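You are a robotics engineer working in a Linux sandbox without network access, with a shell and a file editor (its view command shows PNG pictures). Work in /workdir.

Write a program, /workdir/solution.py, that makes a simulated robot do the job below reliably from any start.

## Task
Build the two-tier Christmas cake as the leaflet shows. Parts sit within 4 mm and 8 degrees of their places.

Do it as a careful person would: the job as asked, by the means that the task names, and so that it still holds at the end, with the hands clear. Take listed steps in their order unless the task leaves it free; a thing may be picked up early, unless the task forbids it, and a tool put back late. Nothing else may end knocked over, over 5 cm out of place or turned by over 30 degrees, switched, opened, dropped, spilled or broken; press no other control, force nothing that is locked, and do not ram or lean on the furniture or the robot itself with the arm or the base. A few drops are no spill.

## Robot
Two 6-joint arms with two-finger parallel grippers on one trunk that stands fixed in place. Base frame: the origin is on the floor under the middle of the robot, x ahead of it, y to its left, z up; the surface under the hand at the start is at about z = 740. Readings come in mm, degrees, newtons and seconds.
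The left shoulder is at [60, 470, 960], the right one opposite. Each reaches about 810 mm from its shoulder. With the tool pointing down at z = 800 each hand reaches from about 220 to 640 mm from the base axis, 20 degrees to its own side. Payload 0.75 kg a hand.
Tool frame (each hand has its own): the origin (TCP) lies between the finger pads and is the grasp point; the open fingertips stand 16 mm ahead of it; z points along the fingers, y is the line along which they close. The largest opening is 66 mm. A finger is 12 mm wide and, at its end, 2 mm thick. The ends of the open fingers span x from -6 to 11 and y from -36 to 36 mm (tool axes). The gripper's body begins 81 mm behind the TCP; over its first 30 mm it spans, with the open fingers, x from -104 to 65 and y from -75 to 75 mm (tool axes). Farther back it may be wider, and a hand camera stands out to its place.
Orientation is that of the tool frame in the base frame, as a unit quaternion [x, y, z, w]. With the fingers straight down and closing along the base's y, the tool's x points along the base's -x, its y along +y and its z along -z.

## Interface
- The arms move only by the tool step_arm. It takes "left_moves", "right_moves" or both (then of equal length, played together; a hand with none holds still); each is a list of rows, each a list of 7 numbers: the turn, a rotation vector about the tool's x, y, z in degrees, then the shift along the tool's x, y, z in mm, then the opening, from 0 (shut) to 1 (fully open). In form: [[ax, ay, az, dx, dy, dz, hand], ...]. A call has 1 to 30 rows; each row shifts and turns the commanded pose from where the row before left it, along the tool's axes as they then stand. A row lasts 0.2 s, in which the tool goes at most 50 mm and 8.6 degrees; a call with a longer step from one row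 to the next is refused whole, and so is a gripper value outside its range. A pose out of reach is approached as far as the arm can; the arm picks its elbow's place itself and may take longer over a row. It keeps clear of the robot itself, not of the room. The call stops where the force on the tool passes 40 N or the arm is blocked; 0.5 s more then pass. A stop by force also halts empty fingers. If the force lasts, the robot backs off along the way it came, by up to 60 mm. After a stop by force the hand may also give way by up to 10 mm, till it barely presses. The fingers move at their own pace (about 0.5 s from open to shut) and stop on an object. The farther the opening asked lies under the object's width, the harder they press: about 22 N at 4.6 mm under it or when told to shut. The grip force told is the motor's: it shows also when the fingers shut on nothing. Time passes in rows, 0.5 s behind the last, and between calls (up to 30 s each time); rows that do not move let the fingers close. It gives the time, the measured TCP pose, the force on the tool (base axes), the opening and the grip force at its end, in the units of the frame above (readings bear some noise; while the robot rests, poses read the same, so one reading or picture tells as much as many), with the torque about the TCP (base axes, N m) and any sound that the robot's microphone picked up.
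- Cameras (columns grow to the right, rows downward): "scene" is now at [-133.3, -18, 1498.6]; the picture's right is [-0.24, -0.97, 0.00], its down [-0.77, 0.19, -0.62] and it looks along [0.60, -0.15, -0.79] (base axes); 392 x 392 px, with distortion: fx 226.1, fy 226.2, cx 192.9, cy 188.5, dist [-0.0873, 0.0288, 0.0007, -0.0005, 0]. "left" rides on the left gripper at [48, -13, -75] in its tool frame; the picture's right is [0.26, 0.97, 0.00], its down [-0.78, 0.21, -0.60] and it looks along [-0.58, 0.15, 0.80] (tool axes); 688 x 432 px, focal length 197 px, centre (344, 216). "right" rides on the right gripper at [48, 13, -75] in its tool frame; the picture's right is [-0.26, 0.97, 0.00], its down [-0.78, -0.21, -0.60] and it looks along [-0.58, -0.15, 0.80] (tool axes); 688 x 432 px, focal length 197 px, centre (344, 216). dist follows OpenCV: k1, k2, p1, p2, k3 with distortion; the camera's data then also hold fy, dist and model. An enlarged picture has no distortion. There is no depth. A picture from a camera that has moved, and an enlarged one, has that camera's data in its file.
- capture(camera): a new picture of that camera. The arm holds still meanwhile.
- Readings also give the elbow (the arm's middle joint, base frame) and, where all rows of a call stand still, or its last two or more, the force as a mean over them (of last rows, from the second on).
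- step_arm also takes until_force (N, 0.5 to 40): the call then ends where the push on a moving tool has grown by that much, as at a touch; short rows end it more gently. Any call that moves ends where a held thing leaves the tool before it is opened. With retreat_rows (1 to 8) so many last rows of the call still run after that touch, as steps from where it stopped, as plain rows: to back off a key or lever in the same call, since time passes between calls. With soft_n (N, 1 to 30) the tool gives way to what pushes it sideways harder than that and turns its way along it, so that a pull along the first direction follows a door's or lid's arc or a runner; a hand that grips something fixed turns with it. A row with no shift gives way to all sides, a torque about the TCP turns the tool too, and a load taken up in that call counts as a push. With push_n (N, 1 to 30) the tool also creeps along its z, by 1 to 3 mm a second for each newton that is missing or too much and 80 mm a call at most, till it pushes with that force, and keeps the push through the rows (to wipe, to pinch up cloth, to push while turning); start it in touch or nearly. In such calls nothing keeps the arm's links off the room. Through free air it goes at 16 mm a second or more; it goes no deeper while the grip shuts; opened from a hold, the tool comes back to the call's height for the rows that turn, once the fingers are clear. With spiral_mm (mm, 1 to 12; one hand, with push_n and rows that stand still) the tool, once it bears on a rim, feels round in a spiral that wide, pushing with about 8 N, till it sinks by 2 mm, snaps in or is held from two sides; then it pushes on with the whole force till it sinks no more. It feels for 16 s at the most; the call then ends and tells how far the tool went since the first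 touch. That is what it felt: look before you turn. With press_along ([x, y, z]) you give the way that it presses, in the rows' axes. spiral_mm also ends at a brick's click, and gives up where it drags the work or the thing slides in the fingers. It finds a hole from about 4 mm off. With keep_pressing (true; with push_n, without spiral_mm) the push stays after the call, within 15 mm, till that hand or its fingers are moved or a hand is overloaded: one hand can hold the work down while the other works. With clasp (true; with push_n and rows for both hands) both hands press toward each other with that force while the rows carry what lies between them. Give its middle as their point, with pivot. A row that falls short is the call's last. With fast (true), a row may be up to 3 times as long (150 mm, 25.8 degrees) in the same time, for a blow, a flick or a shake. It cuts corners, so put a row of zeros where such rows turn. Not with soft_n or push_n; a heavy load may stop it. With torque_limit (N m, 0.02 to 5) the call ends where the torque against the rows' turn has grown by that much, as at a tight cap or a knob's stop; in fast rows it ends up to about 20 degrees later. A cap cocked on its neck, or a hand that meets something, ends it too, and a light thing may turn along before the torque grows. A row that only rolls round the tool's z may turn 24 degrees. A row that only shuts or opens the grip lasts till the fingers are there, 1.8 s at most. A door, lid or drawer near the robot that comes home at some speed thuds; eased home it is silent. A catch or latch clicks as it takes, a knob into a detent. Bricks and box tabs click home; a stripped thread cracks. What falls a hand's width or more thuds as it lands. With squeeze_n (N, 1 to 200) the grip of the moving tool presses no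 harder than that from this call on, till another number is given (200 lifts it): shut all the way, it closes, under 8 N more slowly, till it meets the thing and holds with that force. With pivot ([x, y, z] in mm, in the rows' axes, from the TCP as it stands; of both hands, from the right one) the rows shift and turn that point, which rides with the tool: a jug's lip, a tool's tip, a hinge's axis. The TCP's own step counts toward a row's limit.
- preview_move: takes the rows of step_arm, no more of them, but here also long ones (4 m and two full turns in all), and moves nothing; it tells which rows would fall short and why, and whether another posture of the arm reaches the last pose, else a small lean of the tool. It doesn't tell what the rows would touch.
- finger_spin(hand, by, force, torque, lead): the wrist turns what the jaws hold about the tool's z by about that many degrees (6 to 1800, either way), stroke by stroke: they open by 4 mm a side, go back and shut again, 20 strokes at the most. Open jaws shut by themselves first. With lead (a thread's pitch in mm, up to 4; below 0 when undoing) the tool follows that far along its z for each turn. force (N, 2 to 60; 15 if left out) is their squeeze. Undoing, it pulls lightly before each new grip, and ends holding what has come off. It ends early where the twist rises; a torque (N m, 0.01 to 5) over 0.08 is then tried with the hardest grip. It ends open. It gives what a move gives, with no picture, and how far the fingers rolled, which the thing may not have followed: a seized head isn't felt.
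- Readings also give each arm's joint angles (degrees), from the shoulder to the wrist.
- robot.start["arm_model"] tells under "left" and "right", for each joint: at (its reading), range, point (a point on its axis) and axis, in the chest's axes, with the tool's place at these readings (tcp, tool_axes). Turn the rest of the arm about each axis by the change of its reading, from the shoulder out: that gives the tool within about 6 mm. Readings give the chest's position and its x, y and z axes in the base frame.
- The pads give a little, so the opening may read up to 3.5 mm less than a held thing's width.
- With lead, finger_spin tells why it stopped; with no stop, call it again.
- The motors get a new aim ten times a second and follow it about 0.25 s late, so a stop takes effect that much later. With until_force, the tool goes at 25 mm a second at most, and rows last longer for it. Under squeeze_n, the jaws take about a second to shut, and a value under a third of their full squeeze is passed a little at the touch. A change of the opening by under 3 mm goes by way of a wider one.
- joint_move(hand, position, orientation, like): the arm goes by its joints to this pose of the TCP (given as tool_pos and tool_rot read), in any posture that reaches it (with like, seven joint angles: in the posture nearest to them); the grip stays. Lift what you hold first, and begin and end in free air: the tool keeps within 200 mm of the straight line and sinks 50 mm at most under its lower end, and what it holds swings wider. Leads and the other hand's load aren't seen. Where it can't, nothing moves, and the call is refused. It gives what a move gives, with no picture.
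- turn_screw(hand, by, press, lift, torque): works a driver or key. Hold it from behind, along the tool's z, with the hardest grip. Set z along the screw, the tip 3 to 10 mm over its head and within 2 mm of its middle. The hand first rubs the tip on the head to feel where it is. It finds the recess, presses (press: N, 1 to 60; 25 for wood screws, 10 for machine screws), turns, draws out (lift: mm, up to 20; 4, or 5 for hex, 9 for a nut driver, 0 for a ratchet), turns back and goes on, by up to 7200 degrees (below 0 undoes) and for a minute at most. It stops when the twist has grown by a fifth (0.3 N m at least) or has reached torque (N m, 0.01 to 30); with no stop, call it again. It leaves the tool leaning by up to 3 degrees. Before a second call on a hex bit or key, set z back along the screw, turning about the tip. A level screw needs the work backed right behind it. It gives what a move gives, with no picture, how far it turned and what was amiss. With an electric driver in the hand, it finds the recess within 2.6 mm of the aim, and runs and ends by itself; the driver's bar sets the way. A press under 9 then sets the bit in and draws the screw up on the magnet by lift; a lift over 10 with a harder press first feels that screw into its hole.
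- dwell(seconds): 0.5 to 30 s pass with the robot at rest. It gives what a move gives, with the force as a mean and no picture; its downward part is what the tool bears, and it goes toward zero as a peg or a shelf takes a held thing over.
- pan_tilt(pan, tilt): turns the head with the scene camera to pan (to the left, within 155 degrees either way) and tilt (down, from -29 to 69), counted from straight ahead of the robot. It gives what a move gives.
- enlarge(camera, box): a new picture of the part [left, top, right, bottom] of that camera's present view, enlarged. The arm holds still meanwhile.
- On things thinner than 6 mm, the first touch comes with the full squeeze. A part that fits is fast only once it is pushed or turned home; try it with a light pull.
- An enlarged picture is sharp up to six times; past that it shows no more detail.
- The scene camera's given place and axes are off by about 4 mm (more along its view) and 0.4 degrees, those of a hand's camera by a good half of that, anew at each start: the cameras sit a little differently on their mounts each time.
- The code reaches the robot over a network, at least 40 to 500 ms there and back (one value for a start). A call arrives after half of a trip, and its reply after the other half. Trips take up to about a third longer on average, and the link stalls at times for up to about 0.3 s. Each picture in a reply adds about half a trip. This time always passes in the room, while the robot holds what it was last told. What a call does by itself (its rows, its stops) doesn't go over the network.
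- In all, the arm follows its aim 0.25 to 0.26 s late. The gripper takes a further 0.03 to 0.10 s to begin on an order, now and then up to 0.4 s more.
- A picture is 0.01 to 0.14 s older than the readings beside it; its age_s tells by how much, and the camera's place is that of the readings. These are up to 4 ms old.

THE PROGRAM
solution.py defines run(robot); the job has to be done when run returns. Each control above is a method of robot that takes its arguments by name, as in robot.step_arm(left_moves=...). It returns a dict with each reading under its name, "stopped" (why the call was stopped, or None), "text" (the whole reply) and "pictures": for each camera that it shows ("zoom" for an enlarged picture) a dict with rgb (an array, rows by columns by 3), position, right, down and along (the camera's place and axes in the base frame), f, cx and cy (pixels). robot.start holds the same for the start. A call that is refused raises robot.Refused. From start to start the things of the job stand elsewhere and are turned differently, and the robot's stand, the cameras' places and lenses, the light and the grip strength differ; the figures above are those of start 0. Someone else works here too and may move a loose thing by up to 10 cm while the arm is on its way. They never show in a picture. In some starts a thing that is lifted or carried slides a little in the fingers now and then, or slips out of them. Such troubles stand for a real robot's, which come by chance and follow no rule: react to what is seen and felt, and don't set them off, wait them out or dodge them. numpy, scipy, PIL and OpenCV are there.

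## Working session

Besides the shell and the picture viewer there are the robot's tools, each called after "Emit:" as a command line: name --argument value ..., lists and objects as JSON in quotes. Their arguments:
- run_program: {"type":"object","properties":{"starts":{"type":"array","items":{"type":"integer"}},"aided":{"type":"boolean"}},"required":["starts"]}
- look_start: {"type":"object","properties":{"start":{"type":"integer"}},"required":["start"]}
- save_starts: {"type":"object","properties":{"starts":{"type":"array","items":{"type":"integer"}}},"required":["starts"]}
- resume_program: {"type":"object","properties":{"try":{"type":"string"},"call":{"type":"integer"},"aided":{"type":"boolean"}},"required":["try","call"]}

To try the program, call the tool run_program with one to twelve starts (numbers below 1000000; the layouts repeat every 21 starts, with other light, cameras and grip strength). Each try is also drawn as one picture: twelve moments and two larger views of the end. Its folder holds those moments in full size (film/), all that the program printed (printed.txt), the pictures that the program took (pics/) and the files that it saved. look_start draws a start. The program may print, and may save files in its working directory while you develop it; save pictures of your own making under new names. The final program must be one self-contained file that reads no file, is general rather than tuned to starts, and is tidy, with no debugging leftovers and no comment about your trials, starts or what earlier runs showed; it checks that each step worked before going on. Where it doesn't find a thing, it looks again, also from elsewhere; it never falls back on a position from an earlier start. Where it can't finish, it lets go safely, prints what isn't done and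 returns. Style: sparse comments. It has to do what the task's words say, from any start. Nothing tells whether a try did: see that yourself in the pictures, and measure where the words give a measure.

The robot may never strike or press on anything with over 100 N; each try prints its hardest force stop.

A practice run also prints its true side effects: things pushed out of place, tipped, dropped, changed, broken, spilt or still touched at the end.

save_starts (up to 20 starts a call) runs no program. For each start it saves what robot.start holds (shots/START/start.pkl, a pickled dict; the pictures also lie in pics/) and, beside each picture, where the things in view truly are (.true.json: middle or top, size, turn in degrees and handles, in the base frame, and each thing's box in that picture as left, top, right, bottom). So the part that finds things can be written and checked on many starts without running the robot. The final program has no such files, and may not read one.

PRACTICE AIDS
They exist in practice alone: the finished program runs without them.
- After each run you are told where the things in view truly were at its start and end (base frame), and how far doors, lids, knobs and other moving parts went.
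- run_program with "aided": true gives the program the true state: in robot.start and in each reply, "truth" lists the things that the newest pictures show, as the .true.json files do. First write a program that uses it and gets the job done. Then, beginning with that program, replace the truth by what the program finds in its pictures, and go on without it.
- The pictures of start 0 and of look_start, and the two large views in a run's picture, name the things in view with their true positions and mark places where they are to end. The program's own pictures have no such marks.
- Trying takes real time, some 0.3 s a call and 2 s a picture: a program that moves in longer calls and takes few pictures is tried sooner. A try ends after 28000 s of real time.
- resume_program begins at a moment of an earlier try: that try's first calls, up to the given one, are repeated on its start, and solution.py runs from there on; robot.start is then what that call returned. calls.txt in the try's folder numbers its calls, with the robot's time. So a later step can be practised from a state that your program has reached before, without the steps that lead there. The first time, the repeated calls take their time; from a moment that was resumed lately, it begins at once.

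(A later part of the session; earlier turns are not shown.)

```bash
cd /workdir; cat src/d_shapes.py src/e_world.py
```

```text
# ---------------------------------------------------------------- round shapes and their outlines in pictures

FAR = 30.0


class Shape:
    """A body of revolution. The profile lists (height, radius) from the foot up; marks are shapes on it."""

    def __init__(self, name, colour, profile, marks=()):
        self.name, self.colour, self.marks = name, colour, marks
        self.profile = np.array(profile, float)
        self.length, self.radius = self.profile.max(0)
        self.corners = np.array([(profile[0][0], 0), *profile, (profile[-1][0], 0)], float)
        run = np.diff(self.corners, axis=0)
        self.normals = unit(np.c_[-run[:, 1], run[:, 0]])
        solid = np.zeros((int(2 * self.length + 4 * FAR) + 8, int(2 * self.radius + 2 * FAR) + 8), np.uint8)
        cv2.fillPoly(solid, [np.round(2 * (self.corners + [FAR, 0]))[:, ::-1].astype(np.int32)], 1)
        self.depths = (ndimage.distance_transform_edt(1 - solid) - np.maximum(ndimage.distance_transform_edt(solid) - 1, 0)) / 2
        self.skin = np.array([[r * np.cos(a), r * np.sin(a), h]
                              for p, o in zip(self.corners, self.corners[1:])
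                              for h, r in np.linspace(p, o, int(size_of(o - p) / 14) + 2)[1:]
                              for a in np.linspace(0, 2 * np.pi, int(r / 2) + 2)[1:]])

    def radius_at(self, h):
        return np.interp(h, *self.profile.T, left=0, right=0)

    def distance(self, local):
        rows = np.clip(2 * (local[..., 2] + FAR) + 0.5, 0, self.depths.shape[0] - 1).astype(int)
        cols = np.minimum(2 * np.hypot(local[..., 0], local[..., 1]) + 0.5, self.depths.shape[1] - 1).astype(int)
        return self.depths[rows, cols]

    def outline(self, pose, eye):
        """Points of the outline seen from the eye, with their outward normals."""
        e = pose.local(eye)
        far, spacing = np.hypot(e[0], e[1]), np.clip(self.radius / 5, 1.2, 6)
        lead = self.normals[:, 0] * (e[2] - self.corners[:-1, 0]) - self.normals[:, 1] * self.corners[:-1, 1]
        rows = []
        for i, (nh, nr) in enumerate(self.normals):
            a, b = self.corners[i:i + 2]
            if abs(lead[i]) < nr * far:
                count = round(size_of(b - a) / max(spacing, 2))
                for t, side in itertools.product((np.arange(count) + 0.5) / max(count, 1), (-1, 1)):
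                    rows.append([[*(a + t * (b - a)), nh, nr, side * np.arccos(-lead[i] / (nr * far))]])
            if i and np.linalg.det(self.normals[i - 1:i + 1]) < 0:
                psi = np.linspace(0, 2 * np.pi, int(2 * np.pi * a[1] / spacing) + 4)[1:]
                facing = self.normals[i - 1:i + 1, 1] * far * np.cos(psi)[:, None] + lead[i - 1:i + 1]
                rim = facing.prod(1) < 0
                normal = unit(np.abs(facing[rim, ::-1]) @ self.normals[i - 1:i + 1])
                rows.append(np.c_[np.tile(a, (rim.sum(), 1)), normal, psi[rim]])
        h, r, nh, nr, psi = np.concatenate(rows).T
        psi = psi + np.arctan2(e[1], e[0])
        points = np.c_[r * np.cos(psi), r * np.sin(psi), h]
        normals = np.c_[nr * np.cos(psi), nr * np.sin(psi), nh]
        probe = (points + 0.8 * normals)[:, None] + unit(points - e)[:, None] * np.linspace(-50, 50, 51)[:, None]
        clear = (np.hypot(probe[..., 0], probe[..., 1]) >= self.radius_at(probe[..., 2])).all(1)
        return pose.at(points[clear]), normals[clear] @ pose.R.T


def edge_lines(view, colour, points, normals, reach):
    """Along each normal: the offsets, how much each looks like the rim of a thing of that colour, the contrast."""
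    window = max(1.5 * np.median(view.pose.local(points)[:, 2]) / view.f, min(reach / 6, 2), 0.45)
    step = window / 3
    count = int(max(reach, window) / step) + 1
    pixels = view.project(points[:, None] + normals[:, None] * ((np.arange(-count - 3, count + 3) + 0.5) * step)[:, None])
    rgb = sample(view.soft, pixels)
    rgb = (rgb[:, :-2] + rgb[:, 1:-1] + rgb[:, 2:]) / 3
    inner, outer = rgb[:, :-3], rgb[:, 3:]
    contrast = size_of(inner - outer)
    share = tint(rgb, colour, view.bright)
    within = np.pad(share, ((0, 0), (1, 0)), "edge")[:, :-4]
    beyond = np.pad(share, ((0, 0), (0, 1)), "edge")[:, 4:]
    likeness = ramp(contrast / (25 + 0.35 * size_of(rgb).mean(1, keepdims=True)), 0.06, 0.4) * (0.3 + 0.7 * within) * (1 - 0.5 * beyond)
    valid = sample(view.open, pixels)
    likeness *= (contrast >= ndimage.maximum_filter1d(contrast, 3)) & (ndimage.minimum_filter1d(valid, 7)[:, 2:-3] > 0)
    return np.arange(-count, count + 1) * step, likeness, contrast


def fit_pose(shape, pose, views, doubt, axes=np.eye(3), pivot=None, hidden=None):
    """Moves the pose till the outline lies on the pictures' edges. The doubt (three shifts, three turns along
    the axes) tells how far it may be off. Gives the pose and, for each view, the share of the outline that is met."""
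    pivot = pose.at([0, 0, shape.length / 2]) if pivot is None else pivot
    doubt = np.array(doubt, float)
    prior = np.diag(1 / np.concatenate([doubt, np.full(len(views), 0.25)]) ** 2)
    wide = np.clip(2.2 * np.hypot(doubt[:3].max(), np.radians(doubt[3:].max()) * max(shape.length, shape.radius) * 0.7), 3, 25)
    x, now, chance = np.zeros(6 + len(views)), pose, np.random.default_rng(0)
    for reach, spread in ((wide, 1), (wide / 2 + 1, 0.4), (3, 0), (2, 0), (1.5, 0)):
        lines, met, seen, whole = [], *np.zeros((3, len(views)))
        for (i, view), (piece, place) in itertools.product(enumerate(views), [(shape, Pose([0, 0, 0])), *shape.marks]):
            points, normals = piece.outline(now * place, view.pose.p)
            shown = view.shows(points) & ~(hidden(points + normals, view.pose.p) if hidden else np.False_)
            seen[i], whole[i] = seen[i] + shown.sum(), whole[i] + len(points)
            if shown.any():
                points, normals = points[shown], normals[shown]
                slope = np.zeros((len(points), len(x)))
                slope[:, :3], slope[:, 6 + i] = normals @ axes, 1
                slope[:, 3:6] = np.radians(np.cross(points - pivot - axes @ x[:3], normals)) @ axes
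                pixel = view.pose.local(points)[:, 2] / view.f
                lines.append((i, slope, pixel, *edge_lines(view, piece.colour, points, normals, reach)))
        if not lines:
            break
        if spread:
            trials = np.vstack([np.zeros(6), chance.normal(size=(2500, 6)) * doubt * spread])
            score = -0.6 * (((trials + x[:6]) / doubt) ** 2).sum(1)
            for _, slope, _, offsets, likeness, _ in lines:
                step = offsets[1] - offsets[0]
                near = np.pad(likeness, ((0, 0), (1, 1)))
                near = sum(ndimage.maximum_filter1d(near, 2 * int(k / step + 0.5) + 1) for k in (0.7, 0.8 + reach / 12)) / 2
                near[:, [0, -1]] = 0
                index = np.clip((trials @ slope[:, :6].T - offsets[0]) / step + 1.5, 0, len(offsets) + 1).astype(int)
                score += near[np.arange(len(near)), index].sum(1)
            x[:6] += trials[np.argmax(score)]
        else:
            found = []
            for i, slope, pixel, offsets, likeness, contrast in lines:
                best = np.argmax((likeness * (1 - 0.5 * (offsets / offsets[-1]) ** 2))[:, 1:-1], 1) + 1
                before, peak, after = (contrast[np.arange(len(best)), best + k] for k in (-1, 0, 1))
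                shift = np.clip((after - before) / np.maximum(4 * peak - 2 * before - 2 * after, 1e-3), -0.5, 0.5)
                offset, clear = offsets[best] + shift * (offsets[1] - offsets[0]), likeness[np.arange(len(best)), best]
                met[i] += (ramp(clear, 0.08, 0.45) * (np.abs(offset - x[6 + i]) < np.hypot(0.7 * pixel, 0.9))).sum()
                found.append((slope, offset + slope[:, :6] @ x[:6], clear, np.hypot(0.5 * pixel, 0.3)))
            slope, aim, clear, noise = (np.concatenate(column) for column in zip(*found))
            for scale in (reach, reach / 2, reach / 3, reach / 3):
                weight = clear / (1 + ((aim - slope @ x) / np.hypot(scale, noise)) ** 2) ** 2 / (3 * noise) ** 2
                x = np.linalg.solve(slope.T * weight @ slope + prior, slope.T * weight @ aim)
        now = pose.turned(turn(axes @ x[3:6]), pivot).shifted(axes @ x[:3])
    return now, np.where(seen > np.maximum(0.12 * whole, 6), met / np.maximum(seen, 1), np.nan)


def agreement(met):
    met = met[np.isfinite(met)]
    return met.mean() if len(met) else 0.0


def square(radius, z):
    return [Pose(about_z(a) @ [radius, 0, z]) for a in (0, 90, 180, 270)]


DOWEL_HOLE = Shape("hole", "hole", [(-0.9, 6.2), (-0.7, 6.2)])
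PLATE_HOLE = Shape("hole", "hole", [(-0.5, 7.1), (-0.3, 7.1)])
CANDLE_HOLE = Shape("hole", "hole", [(-1.2, 2.4), (-1.0, 2.4)])
DOWEL = Shape("dowel", "wood", [(0, 3.5), (2.5, 6), (125.5, 6), (128, 3.5)])
PILLAR = Shape("pillar", "white", [(0, 13.5), (4, 13.5), (4.1, 12), (7, 12), (7.1, 10.8),
                                   (42.9, 10.8), (43, 12), (45.9, 12), (46, 13.5), (50, 13.5)])
FIR = Shape("fir", "green", [(0, 11.5), (11, 11.5), (44, 0.6)])
CANDLE = Shape("candle", "red", [(0, 0.8), (3, 2), (15, 2), (15.1, 7.5), (17.5, 7.5), (17.6, 5.5),
                                 (56, 5.5), (60, 4), (62, 0.8), (67, 0.6)])
PLATE = Shape("tier plate", "white", [(0, 76), (4, 76), (4.1, 8), (21, 8), (24, 5)], [(PLATE_HOLE, p) for p in square(58, 4)])
SMALL_CAKE = Shape("small cake", "any", [(0, 40.5), (47, 41), (50, 38.5)], [(CANDLE_HOLE, p) for p in square(26, 50)])
LARGE_CAKE = Shape("large cake", "any", [(0, 105), (6, 105), (6.1, 92), (73, 93), (76, 90)], [(DOWEL_HOLE, p) for p in square(58, 76)])


# ---------------------------------------------------------------- what stands on the counter

BOARD_TOP, BOARD_HALF = COUNTER + 18, np.array([145, 111, 18])
VOXEL, VOXEL_CORNER, VOXEL_COUNT = 8.0, np.array([330.0, -660.0, COUNTER + 4]), (62, 158, 42)
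# How a loose part may rest: its tilt, the height of its foot over the ground, the heights at which its colour shows.
RESTS = {DOWEL: [(0, -15, (60, 122)), (90, 6, (5, 123))], CANDLE: [(0, -15, (23, 55)), (92.7, 8.2, (21, 55))],
         PILLAR: [(0, 0, (4, 46)), (90, 13.5, (3, 47))], FIR: [(0, 0, (3, 28)), (109, 14.5, (3, 30))]}


class Part:
    def __init__(self, shape, pose):
        self.shape, self.pose, self.seat = shape, pose, None

    @property
    def middle(self):
        return self.pose.at([0, 0, self.shape.length / 2])

    @property
    def top(self):
        return self.pose.at([0, 0, self.shape.length])

    @property
    def skin(self):
        return self.pose.at(self.shape.skin)

    @property
    def tilt(self):
        return angle_between(self.pose.axis, UP)

    def overlaps(self, other):
        core = self.pose.at(np.outer(np.linspace(0.3, 0.9, 7), [0, 0, self.shape.length]))
        return other.shape.distance(other.pose.local(core)).min() < 2


def dark_spots(view):
    """Middles and areas of the compact dark spots on white, in pixels."""
    low = view.soft.min(2)
    around = cv2.morphologyEx(low, cv2.MORPH_CLOSE, np.ones((29, 29), np.uint8))
    dark = (low < 0.72 * around) & (around > 0.55 * view.bright) & (view.open > 0)
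    _, _, stats, middles = cv2.connectedComponentsWithStats(dark.astype(np.uint8))
    compact = stats[1:, 4] > 0.55 * stats[1:, 2] * stats[1:, 3]
    return middles[1:][compact], stats[1:, 4][compact]


def best_views(views, point):
    """The sharpest views of a point: one from the head, three from the hands."""
    def sharpness(view):
        return view.f / size_of(view.pose.p - point) * view.shows(point + 25 * np.r_[np.eye(3), -np.eye(3)]).mean() ** 2

    ranked = sorted((v for v in views if v.shows(point)), key=sharpness, reverse=True)
    return [v for v in ranked if v.camera == "scene"][:1] + [v for v in ranked if v.camera != "scene"][:3]


def bar_score(shape, band, feet, axis, views):
    """How much the views show a bar of the shape's colour and width from each foot along the axis."""
    heights = np.linspace(*band, 5)
    radii = shape.radius_at(heights)[:, None]
    total, weight = np.zeros((2, 2, len(feet)))
    for view in views:
        line = feet[:, None] + heights[:, None] * axis
        shown = view.shows(line).mean(1)
        use = shown > 0.7
        if use.any():
            line = line[use]
            side = unit(np.cross(axis, line - view.pose.p))
            score = 1.0
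            for sign in (-1, 1):
                inner, outer = (sample(view.soft, view.project(line + sign * side * r)) for r in (0.55 * radii, radii + 4))
                step = size_of(inner - outer) / (25 + 0.35 * size_of(inner))
                score = np.minimum(score, tint(inner, shape.colour, view.bright) * ramp(step, 0.05, 0.6))
            total[int(view.camera == "scene"), use] += score.mean(1)
            weight[int(view.camera == "scene"), use] += 1
    return (total[0] + total[1] / np.maximum(weight[1], 1)) / (weight[0] + (weight[1] > 0) + 0.4)


class World:
    def __init__(self):
        self.parts, self.boards, self.clutter, self.misses = [], [], None, []

    def of(self, shape):
        return [part for part in self.parts if part.shape is shape]

    def room(self, points, skip=None, flats=1.0, clutter=True):
        """Each point's distance from the things. That from the counter and the boards counts `flats` times."""
        flat = points.reshape(-1, 3)
        x, y, z = np.ascontiguousarray(flat.T)
        room = z - COUNTER
        low = np.flatnonzero(z < BOARD_TOP + FAR)
        for pose in self.boards:
            out = np.abs(pose.local(flat[low])) - BOARD_HALF
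            room[low] = np.minimum(room[low], size_of(np.maximum(out, 0)) + np.minimum(out.max(1), 0))
        room = np.minimum(room * flats, FAR)
        for part in self.parts:
            if part is not skip:
                skin = part.skin
                a, b = skin.min(0) - FAR, skin.max(0) + FAR
                near = np.flatnonzero((z < b[2]) & (y > a[1]) & (y < b[1]) & (x > a[0]) & (x < b[0]))
                if len(near):
                    room[near] = np.minimum(room[near], part.shape.distance(part.pose.local(flat[near])))
        if clutter and self.clutter is not None:
            cell = [np.clip((v - c) / VOXEL + 0.5, 0, n - 1).astype(int) for v, c, n in zip((x, y, z), VOXEL_CORNER, VOXEL_COUNT)]
            room = np.minimum(room, self.clutter[tuple(cell)])
        return room.reshape(points.shape[:-1])

    def hides(self, skip=None):
        def hidden(points, eye):
            steps = np.r_[0:30:3, 30:190:5]
            rays = points[:, None] + unit(eye - points)[:, None] * steps[:, None]
            return (self.room(rays, skip, clutter=False) < np.minimum(steps / 15 - 0.9, 1.2)).any(1)

        return hidden

    def ground(self, xy):
        """The height of the surface at each place."""
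        z = np.full(len(xy), COUNTER)
        for pose in self.boards:
            z[(np.abs((xy - pose.p[:2]) @ pose.R[:2, :2]) < BOARD_HALF[:2]).all(1)] = BOARD_TOP
        for part in self.parts:
            for shape, radius, height in ((LARGE_CAKE, 91, 76), (PLATE, 76, 4), (SMALL_CAKE, 40, 50)):
                if part.shape is shape:
                    on = size_of(xy - part.pose.p[:2]) < radius
                    z[on] = np.maximum(z[on], part.pose.p[2] + height)
        return z

    def find_boards(self, views):
        votes, count = np.zeros((2, *MAP_SHAPE), np.float32)
        for group in [[v for v in views if v.camera == "scene"]] + [[v] for v in views if v.camera != "scene"]:
            rgb, seen = mosaic(group, BOARD_TOP)
            rgb, bright = cv2.blur(rgb, (3, 3)) * group[0].gains, group[0].bright
            votes, count = votes + seen * tint(rgb, "wood", bright) * ramp(rgb[..., 0] / bright, 0.3, 0.5), count + seen
        wood, sides = (votes / np.maximum(count, 1)).astype(np.float32), 2 * BOARD_HALF[:2]
        self.boards = []
        for _ in range(2):
            fits = []
            for angle in np.arange(-90, 90, 1.5):
                frame = np.c_[about_z(-angle)[:2, :2] * 2, [0, 0]]
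                frame[:, 2] = np.array(MAP_SHAPE[::-1]) / 2 - frame[:, :2] @ [350, 350]
                level = cv2.warpAffine(wood, frame, (700, 700), flags=cv2.WARP_INVERSE_MAP)
                inner, outer = (cv2.boxFilter(level, -1, tuple(sides[::-1] // 2 + rim), normalize=False) for rim in (0, 16))
                _, score, _, pixel = cv2.minMaxLoc(2 * inner - outer)
                fits.append((score, Pose([*(MAP_CORNER + (frame @ [*pixel, 1])[::-1]), COUNTER], about_z(angle))))
            score, pose = max(fits, key=lambda fit: fit[0])
            if score > 0.2 * sides.prod() / 4:
                self.boards.append(pose)
                corners = pose.at((BOARD_HALF + 10) * [[1, 1, 0], [1, -1, 0], [-1, -1, 0], [-1, 1, 0]])[:, :2] - MAP_CORNER
                cv2.fillConvexPoly(wood, corners[:, ::-1].astype(np.int32), 0)

    def find_disc(self, shape, views):
        """Finds a cake or the plate by its square of holes."""
        hole, place = shape.marks[0]
        radius, guesses = place.p[0], []
        for view in views:
            pixels, areas = dark_spots(view)
            for ground in (COUNTER, BOARD_TOP):
                spots = view.on_level(pixels, ground + place.p[2])
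                ratio = areas * (size_of(spots - view.pose.p) / view.f / hole.radius) ** 2 / np.pi
                spots = spots[(ratio > 0.25) & (ratio < 3)][:, :2]
                for a, b in itertools.combinations(spots, 2):
                    middle, arm = (a + b) / 2, (a - b) / 2
                    if abs(size_of(arm) - radius) < 0.4 + radius / 40:
                        others = [size_of(spots - middle - s * arm[::-1] * [-1, 1]).min() < 2.2 for s in (-1, 1)]
                        if any(others) and self.ground(middle[None])[0] == ground:
                            guesses.append((sum(others), Pose([*middle, ground], about_z(heading(arm) % 90))))
        tried, fits = [], []
        for _, pose in sorted(guesses, key=lambda guess: -guess[0]):
            if len(tried) < 8 and all(size_of(pose.p - p) > 5 for p in tried):
                tried.append(pose.p)
                pose, met = fit_pose(shape, pose, best_views(views, pose.at([0, 0, place.p[2]])), [2, 2, 0.2, 0.1, 0.1, 2],
                                     hidden=self.hides())
                fits.append((agreement(met), pose))
        quality, pose = max(fits, key=lambda fit: fit[0], default=(0, None))
        if quality > 0.45:
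            self.parts.append(Part(shape, pose))

    def guesses(self, shape, rest, views):
        """Parts resting in this way that the views may show, the likeliest first."""
        tilt, rise, band = rest
        xy = np.mgrid[225:740:3, -650:440:3].reshape(2, -1).T.astype(float)
        ground, centre, guesses = self.ground(xy), np.mean(band), []
        places = np.c_[xy, ground + rise + centre * np.cos(np.radians(tilt))][(rise >= 0) | (ground == BOARD_TOP)]
        coloured, seen = np.zeros((2, len(places)))
        for view in views:
            share = cv2.dilate(tint(view.soft, shape.colour, view.bright), np.ones((9, 9), np.uint8))
            shown = view.shows(places)
            coloured, seen = coloured + shown * sample(share, view.project(places)), seen + shown
        places = places[coloured > 0.3 * np.maximum(seen, 1)]
        places = places[self.room(places, clutter=False) > 2]
        yaws = {DOWEL: range(0, 180, 4), PILLAR: range(0, 180, 15)}.get(shape, range(0, 360, 15))
        for R in [about_z(yaw) @ about_y(tilt) for yaw in yaws] if tilt else [np.eye(3)]:
            feet = places - centre * R[:, 2]
            score = bar_score(shape, band, feet, R[:, 2], views)
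            guesses += [(score[i], Pose(feet[i], R)) for i in np.argsort(-score)[:100 if tilt else 900] if score[i] > 0.15]
        return [Part(shape, pose) for _, pose in sorted(guesses, key=lambda guess: -guess[0])]

    def quality(self, part, band, views, met):
        """How well the views bear out a part at its pose."""
        line = part.pose.at(np.outer(np.linspace(*band, 5), UP))
        clear = [view for view in views if self.hides(part)(line, view.pose.p).mean() < 0.3]
        bar = bar_score(part.shape, band, part.pose.p[None], part.pose.axis, clear)[0]
        return agreement(met) * min(1, 0.3 + 1.4 * bar) * min(1, 0.5 + 0.25 * np.isfinite(met).sum())

    def find_parts(self, shape, views, wanted):
        """Searches every surface for loose parts, standing or lying."""
        def best(least):
            chosen = []
            for quality, part in sorted(fits, key=lambda fit: -fit[0]):
                if quality > least and not any(part.overlaps(other) for other in self.parts + chosen):
                    chosen.append(part)
            return chosen[:wanted]

        fits = []
        for rest in RESTS[shape]:
            tried, sure = [], best(0.62)
            for guess in self.guesses(shape, rest, views) if len(sure) < wanted else []:
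                if len(tried) == 14 or len(sure) == wanted:
                    break
                if any(guess.overlaps(other) for other in sure) or any(
                        size_of(guess.middle - o.middle) < (22 if rest[0] else 8) and guess.pose.axis @ o.pose.axis > 0 for o in tried):
                    continue
                near = best_views(views, guess.middle)
                sway = 2.5 if shape is CANDLE else 0.5
                pose, met = fit_pose(shape, guess.pose, near, [3, 3, 0.5, sway, sway, 6 if rest[0] else 0.1], hidden=self.hides())
                part = Part(shape, pose)
                fits.append((self.quality(part, rest[2], near, met), part))
                tried, sure = tried + [guess], best(0.62)
        self.fits = fits
        self.parts += best(0.4)

    def find_clutter(self, views):
        """Whatever else hides the counter from every camera is something to keep away from."""
        self.clutter = None
        cells = np.moveaxis(np.indices(VOXEL_COUNT), 0, -1) * VOXEL + VOXEL_CORNER
        solid, seen = np.ones(VOXEL_COUNT, bool), np.zeros(VOXEL_COUNT, bool)
        for view in views:
            high, low = (f(cv2.blur(view.soft, (5, 5)), 2) for f in (np.max, np.min))
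            stone = (high - low < 0.35 * high + 6) & (low < 0.55 * view.bright)
            shown = view.shows(cells)
            solid &= ~(shown & (sample(stone.astype(np.uint8), view.project(cells)) > 0))
            seen |= shown
        known = self.ground(cells[:, :, 0, :2].reshape(-1, 2)).reshape(VOXEL_COUNT[:2]) > COUNTER
        known = ndimage.binary_dilation(known, np.ones((3, 3)), 3) | (self.room(cells[:, :, 1] + [0, 0, 20]) < 14)
        footing = ndimage.binary_opening(solid[..., 0] & seen[..., 0] & ~known, np.ones((2, 2)))
        solid = np.logical_and.accumulate(solid, 2) & footing[..., None]
        solid[[0, -1]], solid[:, [0, -1]], solid[..., -1] = False, False, False
        if solid.any():
            self.clutter = ndimage.distance_transform_edt(~solid) * VOXEL - VOXEL / 2
            self.clutter[0] = np.maximum(self.clutter[0], FAR)
```

```bash
cd /workdir; cat src/f_rig.py
```

```text
# ---------------------------------------------------------------- moving and looking

class Rig:
    def __init__(self, robot, world):
        self.robot, self.world = robot, world
        self.left, self.right = self.arms = Arm("left", robot.start), Arm("right", robot.start)
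        self.head, self.head_fix, self.gains = None, Pose([0, 0, 0]), {}

    def other(self, arm):
        return self.left if arm is self.right else self.right

    def note(self, reply):
        for arm in self.arms:
            arm.read(reply)
        self.track_loads()
        return reply

    def track_loads(self):
        for arm in self.arms:
            if arm.load:
                arm.load.pose = arm.pose * arm.grasp.pose

    def play(self, paths, **options):
        """Sends each arm's command through its joint path, one row a point. Gives why it stopped, if it did."""
        count = max(len(path) for path in paths.values())
        for first in range(0, count, 30):
            index = np.arange(first, min(first + 30, count))
            moves = {arm.name + "_moves": arm.rows_through(np.asarray(path)[np.minimum(index, len(path) - 1)])
                     for arm, path in paths.items()}
            reply = self.note(self.robot.step_arm(**moves, **options))
            why = reply["stopped"] or next((key for key in reply if "out of reach" in key), None)
            if why:
                for arm in paths:
                    arm.aim, arm.in_step, arm.last_run = arm.q, False, None
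                return why
        return None

    def jump(self, arm, q):
        """Goes by the joints, after which the command is known exactly."""
        pose = arm.forward(q)
        self.note(self.robot.joint_move(hand=arm.name, position=pose.p.tolist(), like=np.insert(q, 2, 0).tolist(),
                                        orientation=Rotation.from_matrix(pose.R).as_quat().tolist()))
        arm.aim, arm.in_step, arm.last_run = q, True, None

    def resync(self, arm):
        if not arm.in_step:
            try:
                self.jump(arm, arm.q + arm.edges(arm.q).mean(0))
            except self.robot.Refused:
                pass

    def follow(self, arm, path, **options):
        """Moves along a joint path, then slackens the aim so that the joints stay."""
        self.resync(arm)
        aims, slack = arm.aims_for(path)
        aims = self.spaced(arm, arm.aim, aims[0], 40, False) + aims[1:] + [aims[-1], path[-1] + arm.edges(path[-1]).mean(0)]
        arm.last_run = path[-1], slack
        why = self.play({arm: aims}, **options)
        if why:
            raise Trouble(f"the {arm.name} arm stopped: {why}")

    @staticmethod
    def shares(rows, ease):
        steps = np.ones(int(rows) + 1)
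        if ease and rows > 0.5:
            steps = np.concatenate([[0.3, 0.65], steps[1:], [0.65, 0.3]])
        return np.cumsum(steps) / steps.sum()

    def spaced(self, arm, a, b, speed, ease=True):
        """Joint points from a to b, close enough for one row each."""
        probe = [arm.forward(a + (b - a) * t) for t in np.linspace(0, 1, 9)]
        rows = 8 * max(max(size_of(p.p - o.p) / speed, size_of(turn_of(p.R @ o.R.T)) / 7) for p, o in zip(probe, probe[1:]))
        return [a + (b - a) * t for t in self.shares(rows, ease)]

    def line(self, arm, a, goal, speed, ease=False):
        """Joint points that take the tool straight from the joints a to the goal, or None."""
        start = arm.true_pose(a)
        rows = max(size_of(goal.p - start.p) / speed, size_of(turn_of(goal.R @ start.R.T)) / 4)
        poses = [start.toward(goal, t) for t in self.shares(rows, ease)]
        path = arm.readings(np.array([pose.p for pose in poses]), np.array([pose.R for pose in poses]))
        give = np.array([0, 1.5, 3, 3, 3, 2]) * np.linspace(1, 0, len(path) + 1)[1:, None]
        sound = np.all((path > JOINT_LOW - give) & (path < JOINT_HIGH + give)) and np.abs(np.diff([a, *path], axis=0)).max() < 40
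        return list(path) if sound else None

    def glide(self, arm, goal, speed=7.0, **options):
        path = self.line(arm, arm.q, goal, speed)
        if path is None:
            raise Trouble(f"the {arm.name} arm cannot reach a place")
        self.follow(arm, path, **options)

    def settle(self, arm, goal, speed=7.0, within=1.0, tries=3):
        """Glides through free air and corrects the miss that the hand's camera tells."""
        for _ in range(tries):
            self.glide(arm, goal, speed)
            self.hand_view(arm)
            miss = size_of(arm.pose.p - goal.p)
            if miss > 6:
                arm.in_step, arm.last_run, arm.learnt = False, None, arm.learnt / 2
            arm.learn(0.5)
            if miss < within:
                break
        return miss

    def rise(self, arm, height, speed=7.0):
        """Straight up, as far as the arm reaches."""
        for height in np.arange(height, 4, -8):
            path = self.line(arm, arm.q, arm.pose.shifted(UP * height), speed)
            if path:
                return self.follow(arm, path)

    def raised(self, arm, q, rise):
        """The same tool axes higher up, drawn in toward the shoulder as far as the reach asks."""
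        pose = arm.true_pose(q)
        inward = unit((arm.shoulder - pose.p) * [1, 1, 0])
        for pull in np.arange(0, rise + 1, 15):
            high = arm.joints_for(pose.shifted(UP * rise + inward * pull))
            if high is not None and np.abs(high - q).max() < 100:
                return high
        return None

    def route(self, arm, goal, margin=16.0):
        """A joint path to the goal that keeps the arm and its load clear of things and of the other arm."""
        other = self.other(arm)
        tree = cKDTree(other.body(other.q))
        level = arm.load is not None and arm.load.shape.radius > 30

        def room(q):
            body = arm.body(q)
            return min(self.world.room(body, arm.load).min(), tree.query(body, distance_upper_bound=60)[0].min() * 0.6)

        ends = [(arm.true_pose(q).p, room(q) - 2) for q in (arm.q, goal)]

        @functools.cache
        def leg(a, b):
            a, b = np.array(a), np.array(b)
            path = self.line(arm, a, arm.true_pose(b), 18, True) if level else self.spaced(arm, a, b, 26 if arm.load else 34)
            for q in path or []:
                tool = arm.true_pose(q).p
                if room(q) < min(margin, *(clear + 0.2 * size_of(tool - place) for place, clear in ends)):
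                    return None
            return path

        rises = (0, 40, 80, 130, 200)
        first, last = ([q if not rise else self.raised(arm, q, rise) for rise in rises] for q in (arm.q, goal))
        for by_park in (False, True)[:2 - level]:
            for i, j in sorted(itertools.product(range(len(rises)), repeat=2), key=sum):
                if first[i] is not None and last[j] is not None:
                    stops = [arm.q] + [first[i]] * (i > 0) + [self.parked(arm)] * by_park + [last[j]] * (j > 0) + [goal]
                    legs = [leg(tuple(a), tuple(b)) for a, b in zip(stops, stops[1:])]
                    if all(legs):
                        return sum(legs, [])
        return None

    def go(self, arm, goal):
        q = arm.joints_for(goal) if isinstance(goal, Pose) else goal
        path = None if q is None else self.route(arm, q) or self.route(arm, q, 8.0)
        if path is None:
            raise Trouble(f"no free way for the {arm.name} arm")
        self.follow(arm, path)
        if np.abs(arm.q - q).max() > 12:
            self.jump(arm, q)

    def parked(self, arm):
        return arm.inverse(np.array([290, -590 * arm.side, 1050]), tool_axes(0, 0))

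    def park(self, arm):
        if np.abs(arm.q - self.parked(arm)).max() > 5:
            self.go(arm, self.parked(arm))

    def set_grip(self, arm, width, wait=0):
        self.resync(arm)
        arm.grip = np.clip(width / OPENING, 0, 1)
        self.play({arm: [arm.aim] * (1 + wait)})

    def covered(self, view):
        for arm in self.arms:
            view.cover(arm.pieces(arm.q))
        if view.camera not in self.gains:
            rgb, seen = view.flat(MAP_CORNER + 100, (400, 1200), COUNTER)
            grey = np.median(rgb[grain(rgb, seen)[1] > 0], 0) + 1
            self.gains[view.camera] = np.nan_to_num((grey[1] / grey) ** 0.7, nan=1).astype(np.float32)
        view.gains = self.gains[view.camera]
        return view

    def hand_view(self, arm, points=None):
        """A picture from the hand, enlarged round the points. Its pose is the best reading of the joints."""
        if points is None:
            data = self.robot.capture(camera=arm.name)["pictures"][arm.name]
        else:
            whole = np.array([344, 216])
            local = (arm.pose * arm.eye).local(points)
            pixels = np.clip(local[:, :2] / np.maximum(local[:, 2:], 5) * 197, -whole, whole) + whole
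            half = whole * np.clip((np.ptp(pixels, axis=0) / whole / 2).max(), 1 / 6, 0.99)
            middle = np.clip((pixels.min(0) + pixels.max(0)) / 2, half, 2 * whole - half)
            box = np.round([*(middle - half), *(middle + half)]).astype(int).tolist()
            data = self.robot.enlarge(camera=arm.name, box=box)["pictures"]["zoom"]
        view = View(data, arm.name)
        tool = view.told * arm.mount.inv()
        q = arm.inverse(tool.p, tool.R)
        if np.abs(q - arm.q).max() < 4:
            arm.q = q
        view.q, view.pose = arm.q, arm.pose * arm.eye
        self.track_loads()
        return self.covered(view)

    def head_view(self, centre, span):
        """An enlarged head picture of about `span` mm round a place."""
        size = self.head.rgb.shape[0]
        half = int(np.clip(span / 2 * self.head.f / self.head.pose.local(centre)[2], size / 12 + 0.5, size / 2 - 1))
        u, v = np.clip(self.head.project(centre), half, size - half).astype(int).tolist()
        view = View(self.robot.enlarge(camera="scene", box=[u - half, v - half, u + half, v + half])["pictures"]["zoom"], "scene")
        view.pose = self.head_fix * view.told
        return self.covered(view)

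    def views_of(self, points, arms, border=15):
        box = np.array(list(itertools.product(*zip(points.min(0) - border, points.max(0) + border))))
        return [self.hand_view(arm, box) for arm in arms] + [self.head_view(box.mean(0), np.ptp(box, axis=0).max())]

    def head_survey(self):
        return [self.head_view([x, y, COUNTER], 400) for x in (610, 370) for y in (330, -540, 40, -250)]

    def overhead_survey(self, shift=0):
        """Looks straight down on the counter, strip by strip."""
        views = []
        for places in zip([(530, -520), (400, -410), (530, -300), (400, -190), (440, -80)],
                          [(420, -10), (500, 95), (380, 170), (540, 230), (440, 330)]):
            paths = {}
            for arm, (x, y) in zip((self.right, self.left), places):
                pose = Pose([x - shift, y - arm.side * (90 + shift), 1035], tool_axes(90 * arm.side, 2))
                paths[arm] = self.spaced(arm, arm.aim, arm.inverse(pose.p, pose.R), 40)
                paths[arm] += paths[arm][-1:] * 2
            self.play(paths)
            for arm, (_, y) in zip((self.right, self.left), places):
                views.append(self.hand_view(arm, np.array([[x, y + side, COUNTER] for x in (220, 720) for side in (-110, 110)])))
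        self.play({arm: self.spaced(arm, arm.aim, self.parked(arm), 40) for arm in self.arms})
        return views

    def calibrate(self):
        """Fits the arms' and cameras' errors on the counter's grain. Gives the head's views of the counter."""
        for arm in self.arms:
            self.jump(arm, self.parked(arm))
        self.note(self.robot.pan_tilt(pan=-7, tilt=50))
        self.head = self.covered(View(self.robot.capture(camera="scene")["pictures"]["scene"], "scene"))
        views = self.head_survey()
        chart, sightings = grain(*mosaic(views))[0], []
        stations = [(350, 430, 950, 0, 0, 0), (500, 330, 960, 10, 35, 20), (480, 270, 950, 50, 45, -70),
                    (330, 180, 930, 60, 10, -60), (330, 200, 960, 40, 40, -150), (480, 420, 960, -25, 40, -120),
                    (420, 200, 980, 10, 20, 80), (380, 330, 940, 90, 35, 60)]
        for x, y, z, azimuth, lean, roll in stations:
            paths = {}
            for arm in self.arms:
                q = arm.inverse(np.array([x, -y * arm.side, z]), tool_axes(azimuth * arm.side, lean) @ about_z(roll * arm.side))
                paths[arm] = self.spaced(arm, arm.aim, q, 40) + [q]
            self.play(paths)
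            for arm in self.arms:
                view = self.hand_view(arm)
                pairs = locate(chart, view)
                if pairs is not None:
                    sightings.append((arm, view, *pairs))
        self.play({arm: self.spaced(arm, arm.aim, self.parked(arm), 40) for arm in self.arms})
        if any(sum(seen[0] is arm for seen in sightings) < 3 for arm in self.arms):
            raise Trouble("the cameras could not be matched on the counter")
        self.head_fix, misfit = fit_errors(self.arms, self.head.told.p, sightings)
        for view in views + [self.head]:
            view.pose = self.head_fix * view.told
        print(f"calibrated on {len(sightings)} pictures, misfit {misfit:.2f} px")
        return views
```

```bash
cd /workdir; cat src/g_plan.py
```

```text
# ---------------------------------------------------------------- choosing grasps and ways

PAD, TIP = np.array([3.5, 0, 7]), np.array([4, 0, 11])
SPINS, QUARTERS = np.arange(0, 360, 10), np.arange(0, 360, 90)
MEETING = Pose([370, 0, 910])
HOVER = 9.0
# The point of the fingers, its height on the part, the part's width there, the leans from its axis, a cost.
PINCHES = {
    DOWEL: [(point, h, 12, leans, cost + (h < 70)) for h in (45, 60, 75, 90, 105, 117)
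            for point, leans, cost in ((PAD, (30, 45, 60), 0), (PAD, (15, 75, 90), 0.7), (TIP, (50, 75, 90), 2))],
    PILLAR: [(PAD, 17, 21.5, (30, 38), 0.5), (PAD, 20, 21.5, (45, 52), 0), (PAD, 25, 21.5, (60, 75, 90), 0),
             (PAD, 32, 21.5, (60, 75, 90), 0.5), (TIP, 22, 21.5, (45, 52, 60, 75, 90), 1.5), (TIP, 47, 27, (0, 15, 30, 45), 3)],
    FIR: [(PAD, 13, 23, (0, 10, 20, 30, 40, 48, 55, 62, 70, 80, 90), 0), (TIP, 9, 23, (48, 55, 62, 70, 85), 1),
          (TIP, 6, 23, (100, 115, 130, 145), 1),
          (TIP, 21, 19, (0, 10, 20, 30, 40, 50, 60, 70, 80), 2.5), (TIP, 28, 14, (0, 10, 20, 30, 40, 50, 60, 70, 80), 4)],
    CANDLE: [(point, h, 11, leans, cost) for h in (28, 38, 48, 54)
             for point, leans, cost in ((PAD, (15, 30, 45, 60), 0), (PAD, (0, 75, 90), 0.7), (TIP, (75, 90, 110, 130), 2))],
    PLATE: [(PAD, 15.5, 16, (0,), 0), (PAD, 16.5, 16, (10, 20), 0.3), (PAD, 17, 16, (30,), 1)],
}


class Grasp:
    """A part's pose in the tool's frame, the openings to take and to leave it, and the tool's way to it."""

    def __init__(self, shape, pose, point, width, cost=0.0):
        self.shape, self.pose, self.point, self.width, self.cost = shape, pose, point, width, cost
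        heights, self.height = np.arange(0, shape.length), pose.local(point)[2]
        x, _, z = pose.at(np.outer(heights, UP)).T
        between, above = (np.abs(x - point[0]) < 14 - 0.4 * z) & (z < 15), heights > self.height
        self.wide, self.loose = (min(2 * shape.radius_at(heights[where]).max(initial=width / 2) + play, OPENING)
                                 for where, play in ((between, 9 if point is TIP else 14), (between | above, 6)))
        skin = pose.at(shape.skin)
        self.way = [UP * (skin[np.abs(skin[:, 0] - point[0]) < 22, 2].min(initial=0) - 36)]
        self.way_out = [np.zeros(3)]
        if shape is SMALL_CAKE:
            ahead = unit(UP - pose.axis * pose.axis[2]) * 14
            self.way, self.way_out = [ahead + pose.axis * 62, ahead], [ahead]

    def at(self, pose):
        return Grasp(self.shape, pose, self.point, self.width)


@functools.cache
def grasps_of(shape):
    def grasp(point, local, width, lean, cost, spin):
        R = about_y(180 - lean).T @ about_z(spin)
        return Grasp(shape, Pose(point - about_y(180 - lean).T @ local, R), point, width, cost)

    if shape is SMALL_CAKE:
        # Wider than the jaws open, it is wedged where the fingers part toward their roots.
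        return [grasp(np.array([-29, 0, -55]), [-6, 0, 38], OPENING, -48, 0, spin) for spin in SPINS]
    grasps = [grasp(point, [0, 0, height], width, lean * side, cost + (side < 0) * 0.8, spin)
              for point, height, width, leans, cost in PINCHES[shape] for lean in leans for side in (1, -1)[:1 + (lean > 0)]
              for spin in (SPINS if shape is PLATE else [0])]
    body = np.concatenate([RAIL, CAMERA, CAMERA * [1, -1, 1], CAMERA_BOX])
    return [g for g in grasps if shape.distance(g.pose.local(body)).min() > 10]


def strain(q):
    """A cost of postures near the joints' ends and singular places; infinite beyond."""
    cost = (2 * ramp(q[..., 4], 28, 3) ** 2 + ramp(q[..., 4], 105, 123) + 1.5 * ramp(q[..., 2], 40, 17) ** 2
            + ramp(q[..., 1], 60, 70) + 2 * ramp(np.abs(q[..., 3]), 60, 168) + ramp(np.abs(q[..., 5]), 130, 172))
    return np.where(np.all((q > JOINT_LOW) & (q < JOINT_HIGH), -1), cost, np.inf)


def tool_poses(pose, grasps, spins):
    """Places and axes of the tool, for each grasp and each spin about the part's axis."""
    spun = pose.R @ np.array([about_z(spin) for spin in spins])
    inverse = [grasp.pose.inv() for grasp in grasps]
    return (pose.p + np.einsum("sij,gj->gsi", spun, np.array([i.p for i in inverse])),
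            spun @ np.array([i.R for i in inverse])[:, None])


class Seat:
    """Where a part belongs: at height z over a point of its hosts. It slides on over the last `entry` mm."""

    def __init__(self, shape, hosts, point, z, entry):
        self.shape, self.hosts, self.point, self.z, self.entry = shape, hosts, point, z, entry
        self.part = None

    @property
    def pose(self):
        places = np.array([host.pose.at(self.point) for host in self.hosts])
        middle = places.mean(0)
        ways = places - middle if len(places) > 1 else self.hosts[0].pose.R.T[:1]
        yaw = np.degrees(np.angle(((ways[:, 0] + 1j * ways[:, 1]) ** 4).sum())) / 4
        return Pose([*middle[:2], self.z], about_z(yaw))


Hold = namedtuple("Hold", "cost arm grasp pose tool", defaults=[np.inf, None, None, None, None])
Way = namedtuple("Way", "cost kind hold taker", defaults=[np.inf, None, None, None])


def cheapest(options, nothing):
    return min(options, key=lambda option: option.cost, default=nothing)


def holds(world, arm, part, pose, grasps, rise, taking=False):
    """For each grasp, the best way for the arm to take or leave the part at this pose."""
    spins = SPINS if not part.shape.marks else [0] if taking else QUARTERS
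    p, R = tool_poses(pose, grasps, spins)
    ways = np.array([grasp.way if taking else grasp.way_out for grasp in grasps])
    stops = [p] + [p + np.einsum("gsij,gj->gsi", R, way) for way in np.moveaxis(ways, 1, 0) if way.any()]
    q = arm.readings(np.array(stops + [p + UP * rise]), R)
    slant = np.abs(R[..., 2, 1])
    cost = (strain(q[0]) + strain(q[1:]).max(0) / 2 + 8 * slant
            + np.where((np.abs(q - q[0]).max((0, -1)) < 45) & (slant < 0.55), 0, np.inf))
    found = []
    for i, grasp in enumerate(grasps):
        ok = np.flatnonzero(np.isfinite(cost[i]))
        if len(ok):
            hand = arm.hand(grasp.wide if taking else grasp.loose) @ R[i, ok].transpose(0, 2, 1)
            points = np.concatenate([hand + stop[i, ok, None] for stop in stops], 1)
            room = world.room(points, part, flats=2.5).min(1)
            cost[i, ok] += np.where(room > 0.5, 9 * ramp(room, 13, 0) ** 2, np.inf)
        best = np.argmin(cost[i])
        found.append(Hold(cost[i, best], arm, grasp, pose.spun(spins[best]), Pose(p[i, best], R[i, best])))
    return found


class Planner:
    """Finds how a part gets to a seat: straight, from hand to hand, or set down and taken up anew."""

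    def __init__(self, rig, seat):
        self.rig, self.world, self.seat, self.shape = rig, rig.world, seat, seat.shape
        self.grasps = grasps_of(self.shape)
        self.blank = Part(self.shape, MEETING)
        self.direct = {arm: self.to_seat(arm, self.blank, self.grasps) for arm in rig.arms}

    def to_seat(self, arm, part, grasps):
        drops = {0: 0, 3: 2, 6: 5} if self.shape is FIR else {0: 0}
        found = [[hold._replace(cost=hold.cost + cost) for hold in
                  holds(self.world, arm, part, self.seat.pose.shifted(UP * drop), grasps, self.seat.entry + HOVER + 5)]
                 for drop, cost in drops.items()]
        return [cheapest(options, None) for options in zip(*found)]

    def takes(self, arm, part, pose):
        """The best hold on a part for each grasp; a lying part with like ends may be taken either way."""
        poses = [pose]
        if self.shape in (DOWEL, PILLAR) and abs(pose.axis[2]) < 0.5:
            poses.append(pose * Pose([0, 0, self.shape.length], about_y(180)))
        found = [holds(self.world, arm, part, pose, self.grasps, 30, taking=True) for pose in poses]
        return [cheapest(options, None) for options in zip(*found)]

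    def rests(self, lying):
        """Free places to set the part down, within reach of both arms."""
        reach = self.shape.length / 2 * lying + 18
        xy = np.mgrid[310:520:6, -200:220:6].reshape(2, -1).T.astype(float)
        ring = xy[:, None] + [about_z(a)[:2, 0] * reach for a in range(0, 360, 30)]
        ground = self.world.ground(xy)
        level = (self.world.ground(ring.reshape(-1, 2)).reshape(len(xy), -1) == ground[:, None]).all(1) & (ground <= BOARD_TOP)
        others = [part.skin[:, :2] for part in self.world.parts if all(part is not arm.load for arm in self.rig.arms)]
        room = cKDTree(np.concatenate(others)).query(xy)[0] - reach
        edge = (self.world.ground((2 * ring - xy[:, None]).reshape(-1, 2)).reshape(len(xy), -1) < ground[:, None]).any(1)
        far = np.max([size_of(xy - arm.shoulder[:2]) for arm in self.rig.arms], 0)
        score, poses = np.minimum(room, 50) + 20 * edge - 0.25 * far, []
        tilt, rise, _ = RESTS[self.shape][lying]
        for i in np.argsort(-score):
            if len(poses) < 8 and level[i] and room[i] > 6 and all(size_of(xy[i] - pose.p[:2]) > 55 for pose in poses):
                for R in [about_z(yaw) @ about_y(tilt) for yaw in (range(0, 360, 90) if lying else [0])]:
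                    poses.append(Pose([*(xy[i] - R[:2, 2] * self.shape.length / 2), ground[i] + rise], R))
        return poses

    def relays(self):
        """Places to set the part down, each with the cost from there on."""
        places = []
        for lying in () if self.shape.marks else (1,) if self.shape in (DOWEL, CANDLE) else (0, 1):
            for pose in self.rests(lying):
                cost = min((take.cost + take.grasp.cost + put.cost for arm in self.rig.arms if self.can_seat(arm)
                            for take, put in zip(self.takes(arm, self.blank, pose), self.direct[arm])), default=np.inf)
                places.append((cost + 4 + 6 * lying, pose))
        return sorted((place for place in places if np.isfinite(place[0])), key=lambda place: place[0])

    def can_seat(self, arm):
        return np.isfinite(cheapest(self.direct[arm], None).cost)

    def meeting(self, arm, grasp):
        """The cheapest way to hand the part over in the air."""
        def stances(arm, grasp):
            p, R = tool_poses(MEETING, [grasp], SPINS)
            cost = strain(arm.readings(p[0], R[0])) + 3 * (1 - arm.side * unit(R[0, :, :2, 2])[:, 1])
            return [Hold(cost[i], arm, grasp, MEETING.spun(SPINS[i]), Pose(p[0, i], R[0, i])) for i in np.argsort(cost)[:4:3]]

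        other, best = self.rig.other(arm), Way()
        givers = [(give, cKDTree(give.tool.at(arm.hand(grasp.wide)))) for give in stances(arm, grasp)]
        for put in sorted(self.direct[other], key=lambda put: put.cost + put.grasp.cost):
            base = put.cost + put.grasp.cost + 3
            if base < best.cost and abs(put.grasp.height - grasp.height) > 19:
                for (give, tree), take in itertools.product(givers, stances(other, put.grasp)):
                    gap = tree.query(take.tool.at(other.hand(put.grasp.wide)), distance_upper_bound=30)[0].min()
                    cost = base + (give.cost + take.cost) / 2 + 9 * ramp(gap, 22, 6) ** 2
                    if gap > 7 and cost < best.cost:
                        best = Way(cost, "hand over", give, take)
        return best

    def ways(self, arm, part, grasps, direct, enough=4.0):
        """For each grasp of this arm, the best way on."""
        ways = [Way(put.cost, "seat", put) for put in direct]
        if cheapest(ways, Way()).cost > enough and self.shape in (DOWEL, CANDLE):
            ways = [cheapest([way, self.meeting(arm, grasp)], None) for way, grasp in zip(ways, grasps)]
        for onward, pose in self.relays if cheapest(ways, Way()).cost > enough + 6 * (self.shape in (DOWEL, CANDLE)) else []:
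            if onward < cheapest(ways, Way()).cost + 3:
                puts = holds(self.world, arm, part, pose, grasps, 30)
                ways = [cheapest([way, Way(put.cost + onward, "set down", put)], None) for way, put in zip(ways, puts)]
        return ways

    def way_on(self, arm):
        return self.ways(arm, arm.load, [arm.grasp], self.to_seat(arm, arm.load, [arm.grasp]))[0]

    def pick(self, parts):
        """The best part to fetch, and the hold on it."""
        options = []
        for arm, part in itertools.product(self.rig.arms, parts):
            missed = [grasp for place, grasp in self.world.misses if size_of(place - part.middle) < 15]
            options += [(take.cost + take.grasp.cost + 3 * len(missed) + 5 * missed.count(take.grasp), part, take, put)
                        for take, put in zip(self.takes(arm, part, part.pose), self.direct[arm]) if np.isfinite(take.cost)]
        best = min(((cost + put.cost, part, take) for cost, part, take, put in options), key=lambda o: o[0],
                   default=(np.inf, None, None))
        for arm in self.rig.arms:
            for cost, part, take, put in sorted((o for o in options if o[2].arm is arm), key=lambda o: o[0]):
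                if cost + 4 < best[0]:
                    onward = self.onward(arm, take.grasp)
                    best = min(best, (cost + onward, part, take), key=lambda o: o[0])
        return best

    @functools.cache
    def onward(self, arm, grasp):
        return self.ways(arm, self.blank, [grasp], [self.direct[arm][self.grasps.index(grasp)]])[0].cost


def viewpoints(world, arm, holder, tools, target):
    """Joint angles from which an arm sees the target well while the holder works at these tool poses."""
    busy = cKDTree(np.concatenate([holder.body(q) for q in map(holder.joints_for, tools) if q is not None] + [holder.body(holder.q)]))
    options = []
    for azimuth, elevation, distance in itertools.product(range(0, 360, 12), (22, 34, 48), (200, 260, 330)):
        R, sight = tool_axes(azimuth, 79 - elevation), tool_axes(azimuth, 90 - elevation)[:, 2]
        eye = target - sight * distance
        q = arm.readings(eye - R @ arm.mount.p, R)
        options.append((strain(q) + distance / 90 + elevation / 30 + 4 * (1 - abs(R[:, 0] @ tools[0].R[:, 1]) / size_of(R[:2, 0])), q, eye))
    found = []
    for cost, q, eye in sorted(options, key=lambda option: option[0]):
        if len(found) == 25 or not np.isfinite(cost):
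            break
        body = arm.body(q)
        if world.room(body).min() > 22 and busy.query(body, distance_upper_bound=50)[0].min() > 38:
            found.append((cost + 6 * world.hides(holder.load)(target + np.outer([4, 10, 18, 26], UP), eye).mean(), q))
    return [q for _, q in sorted(found, key=lambda option: option[0])]
```

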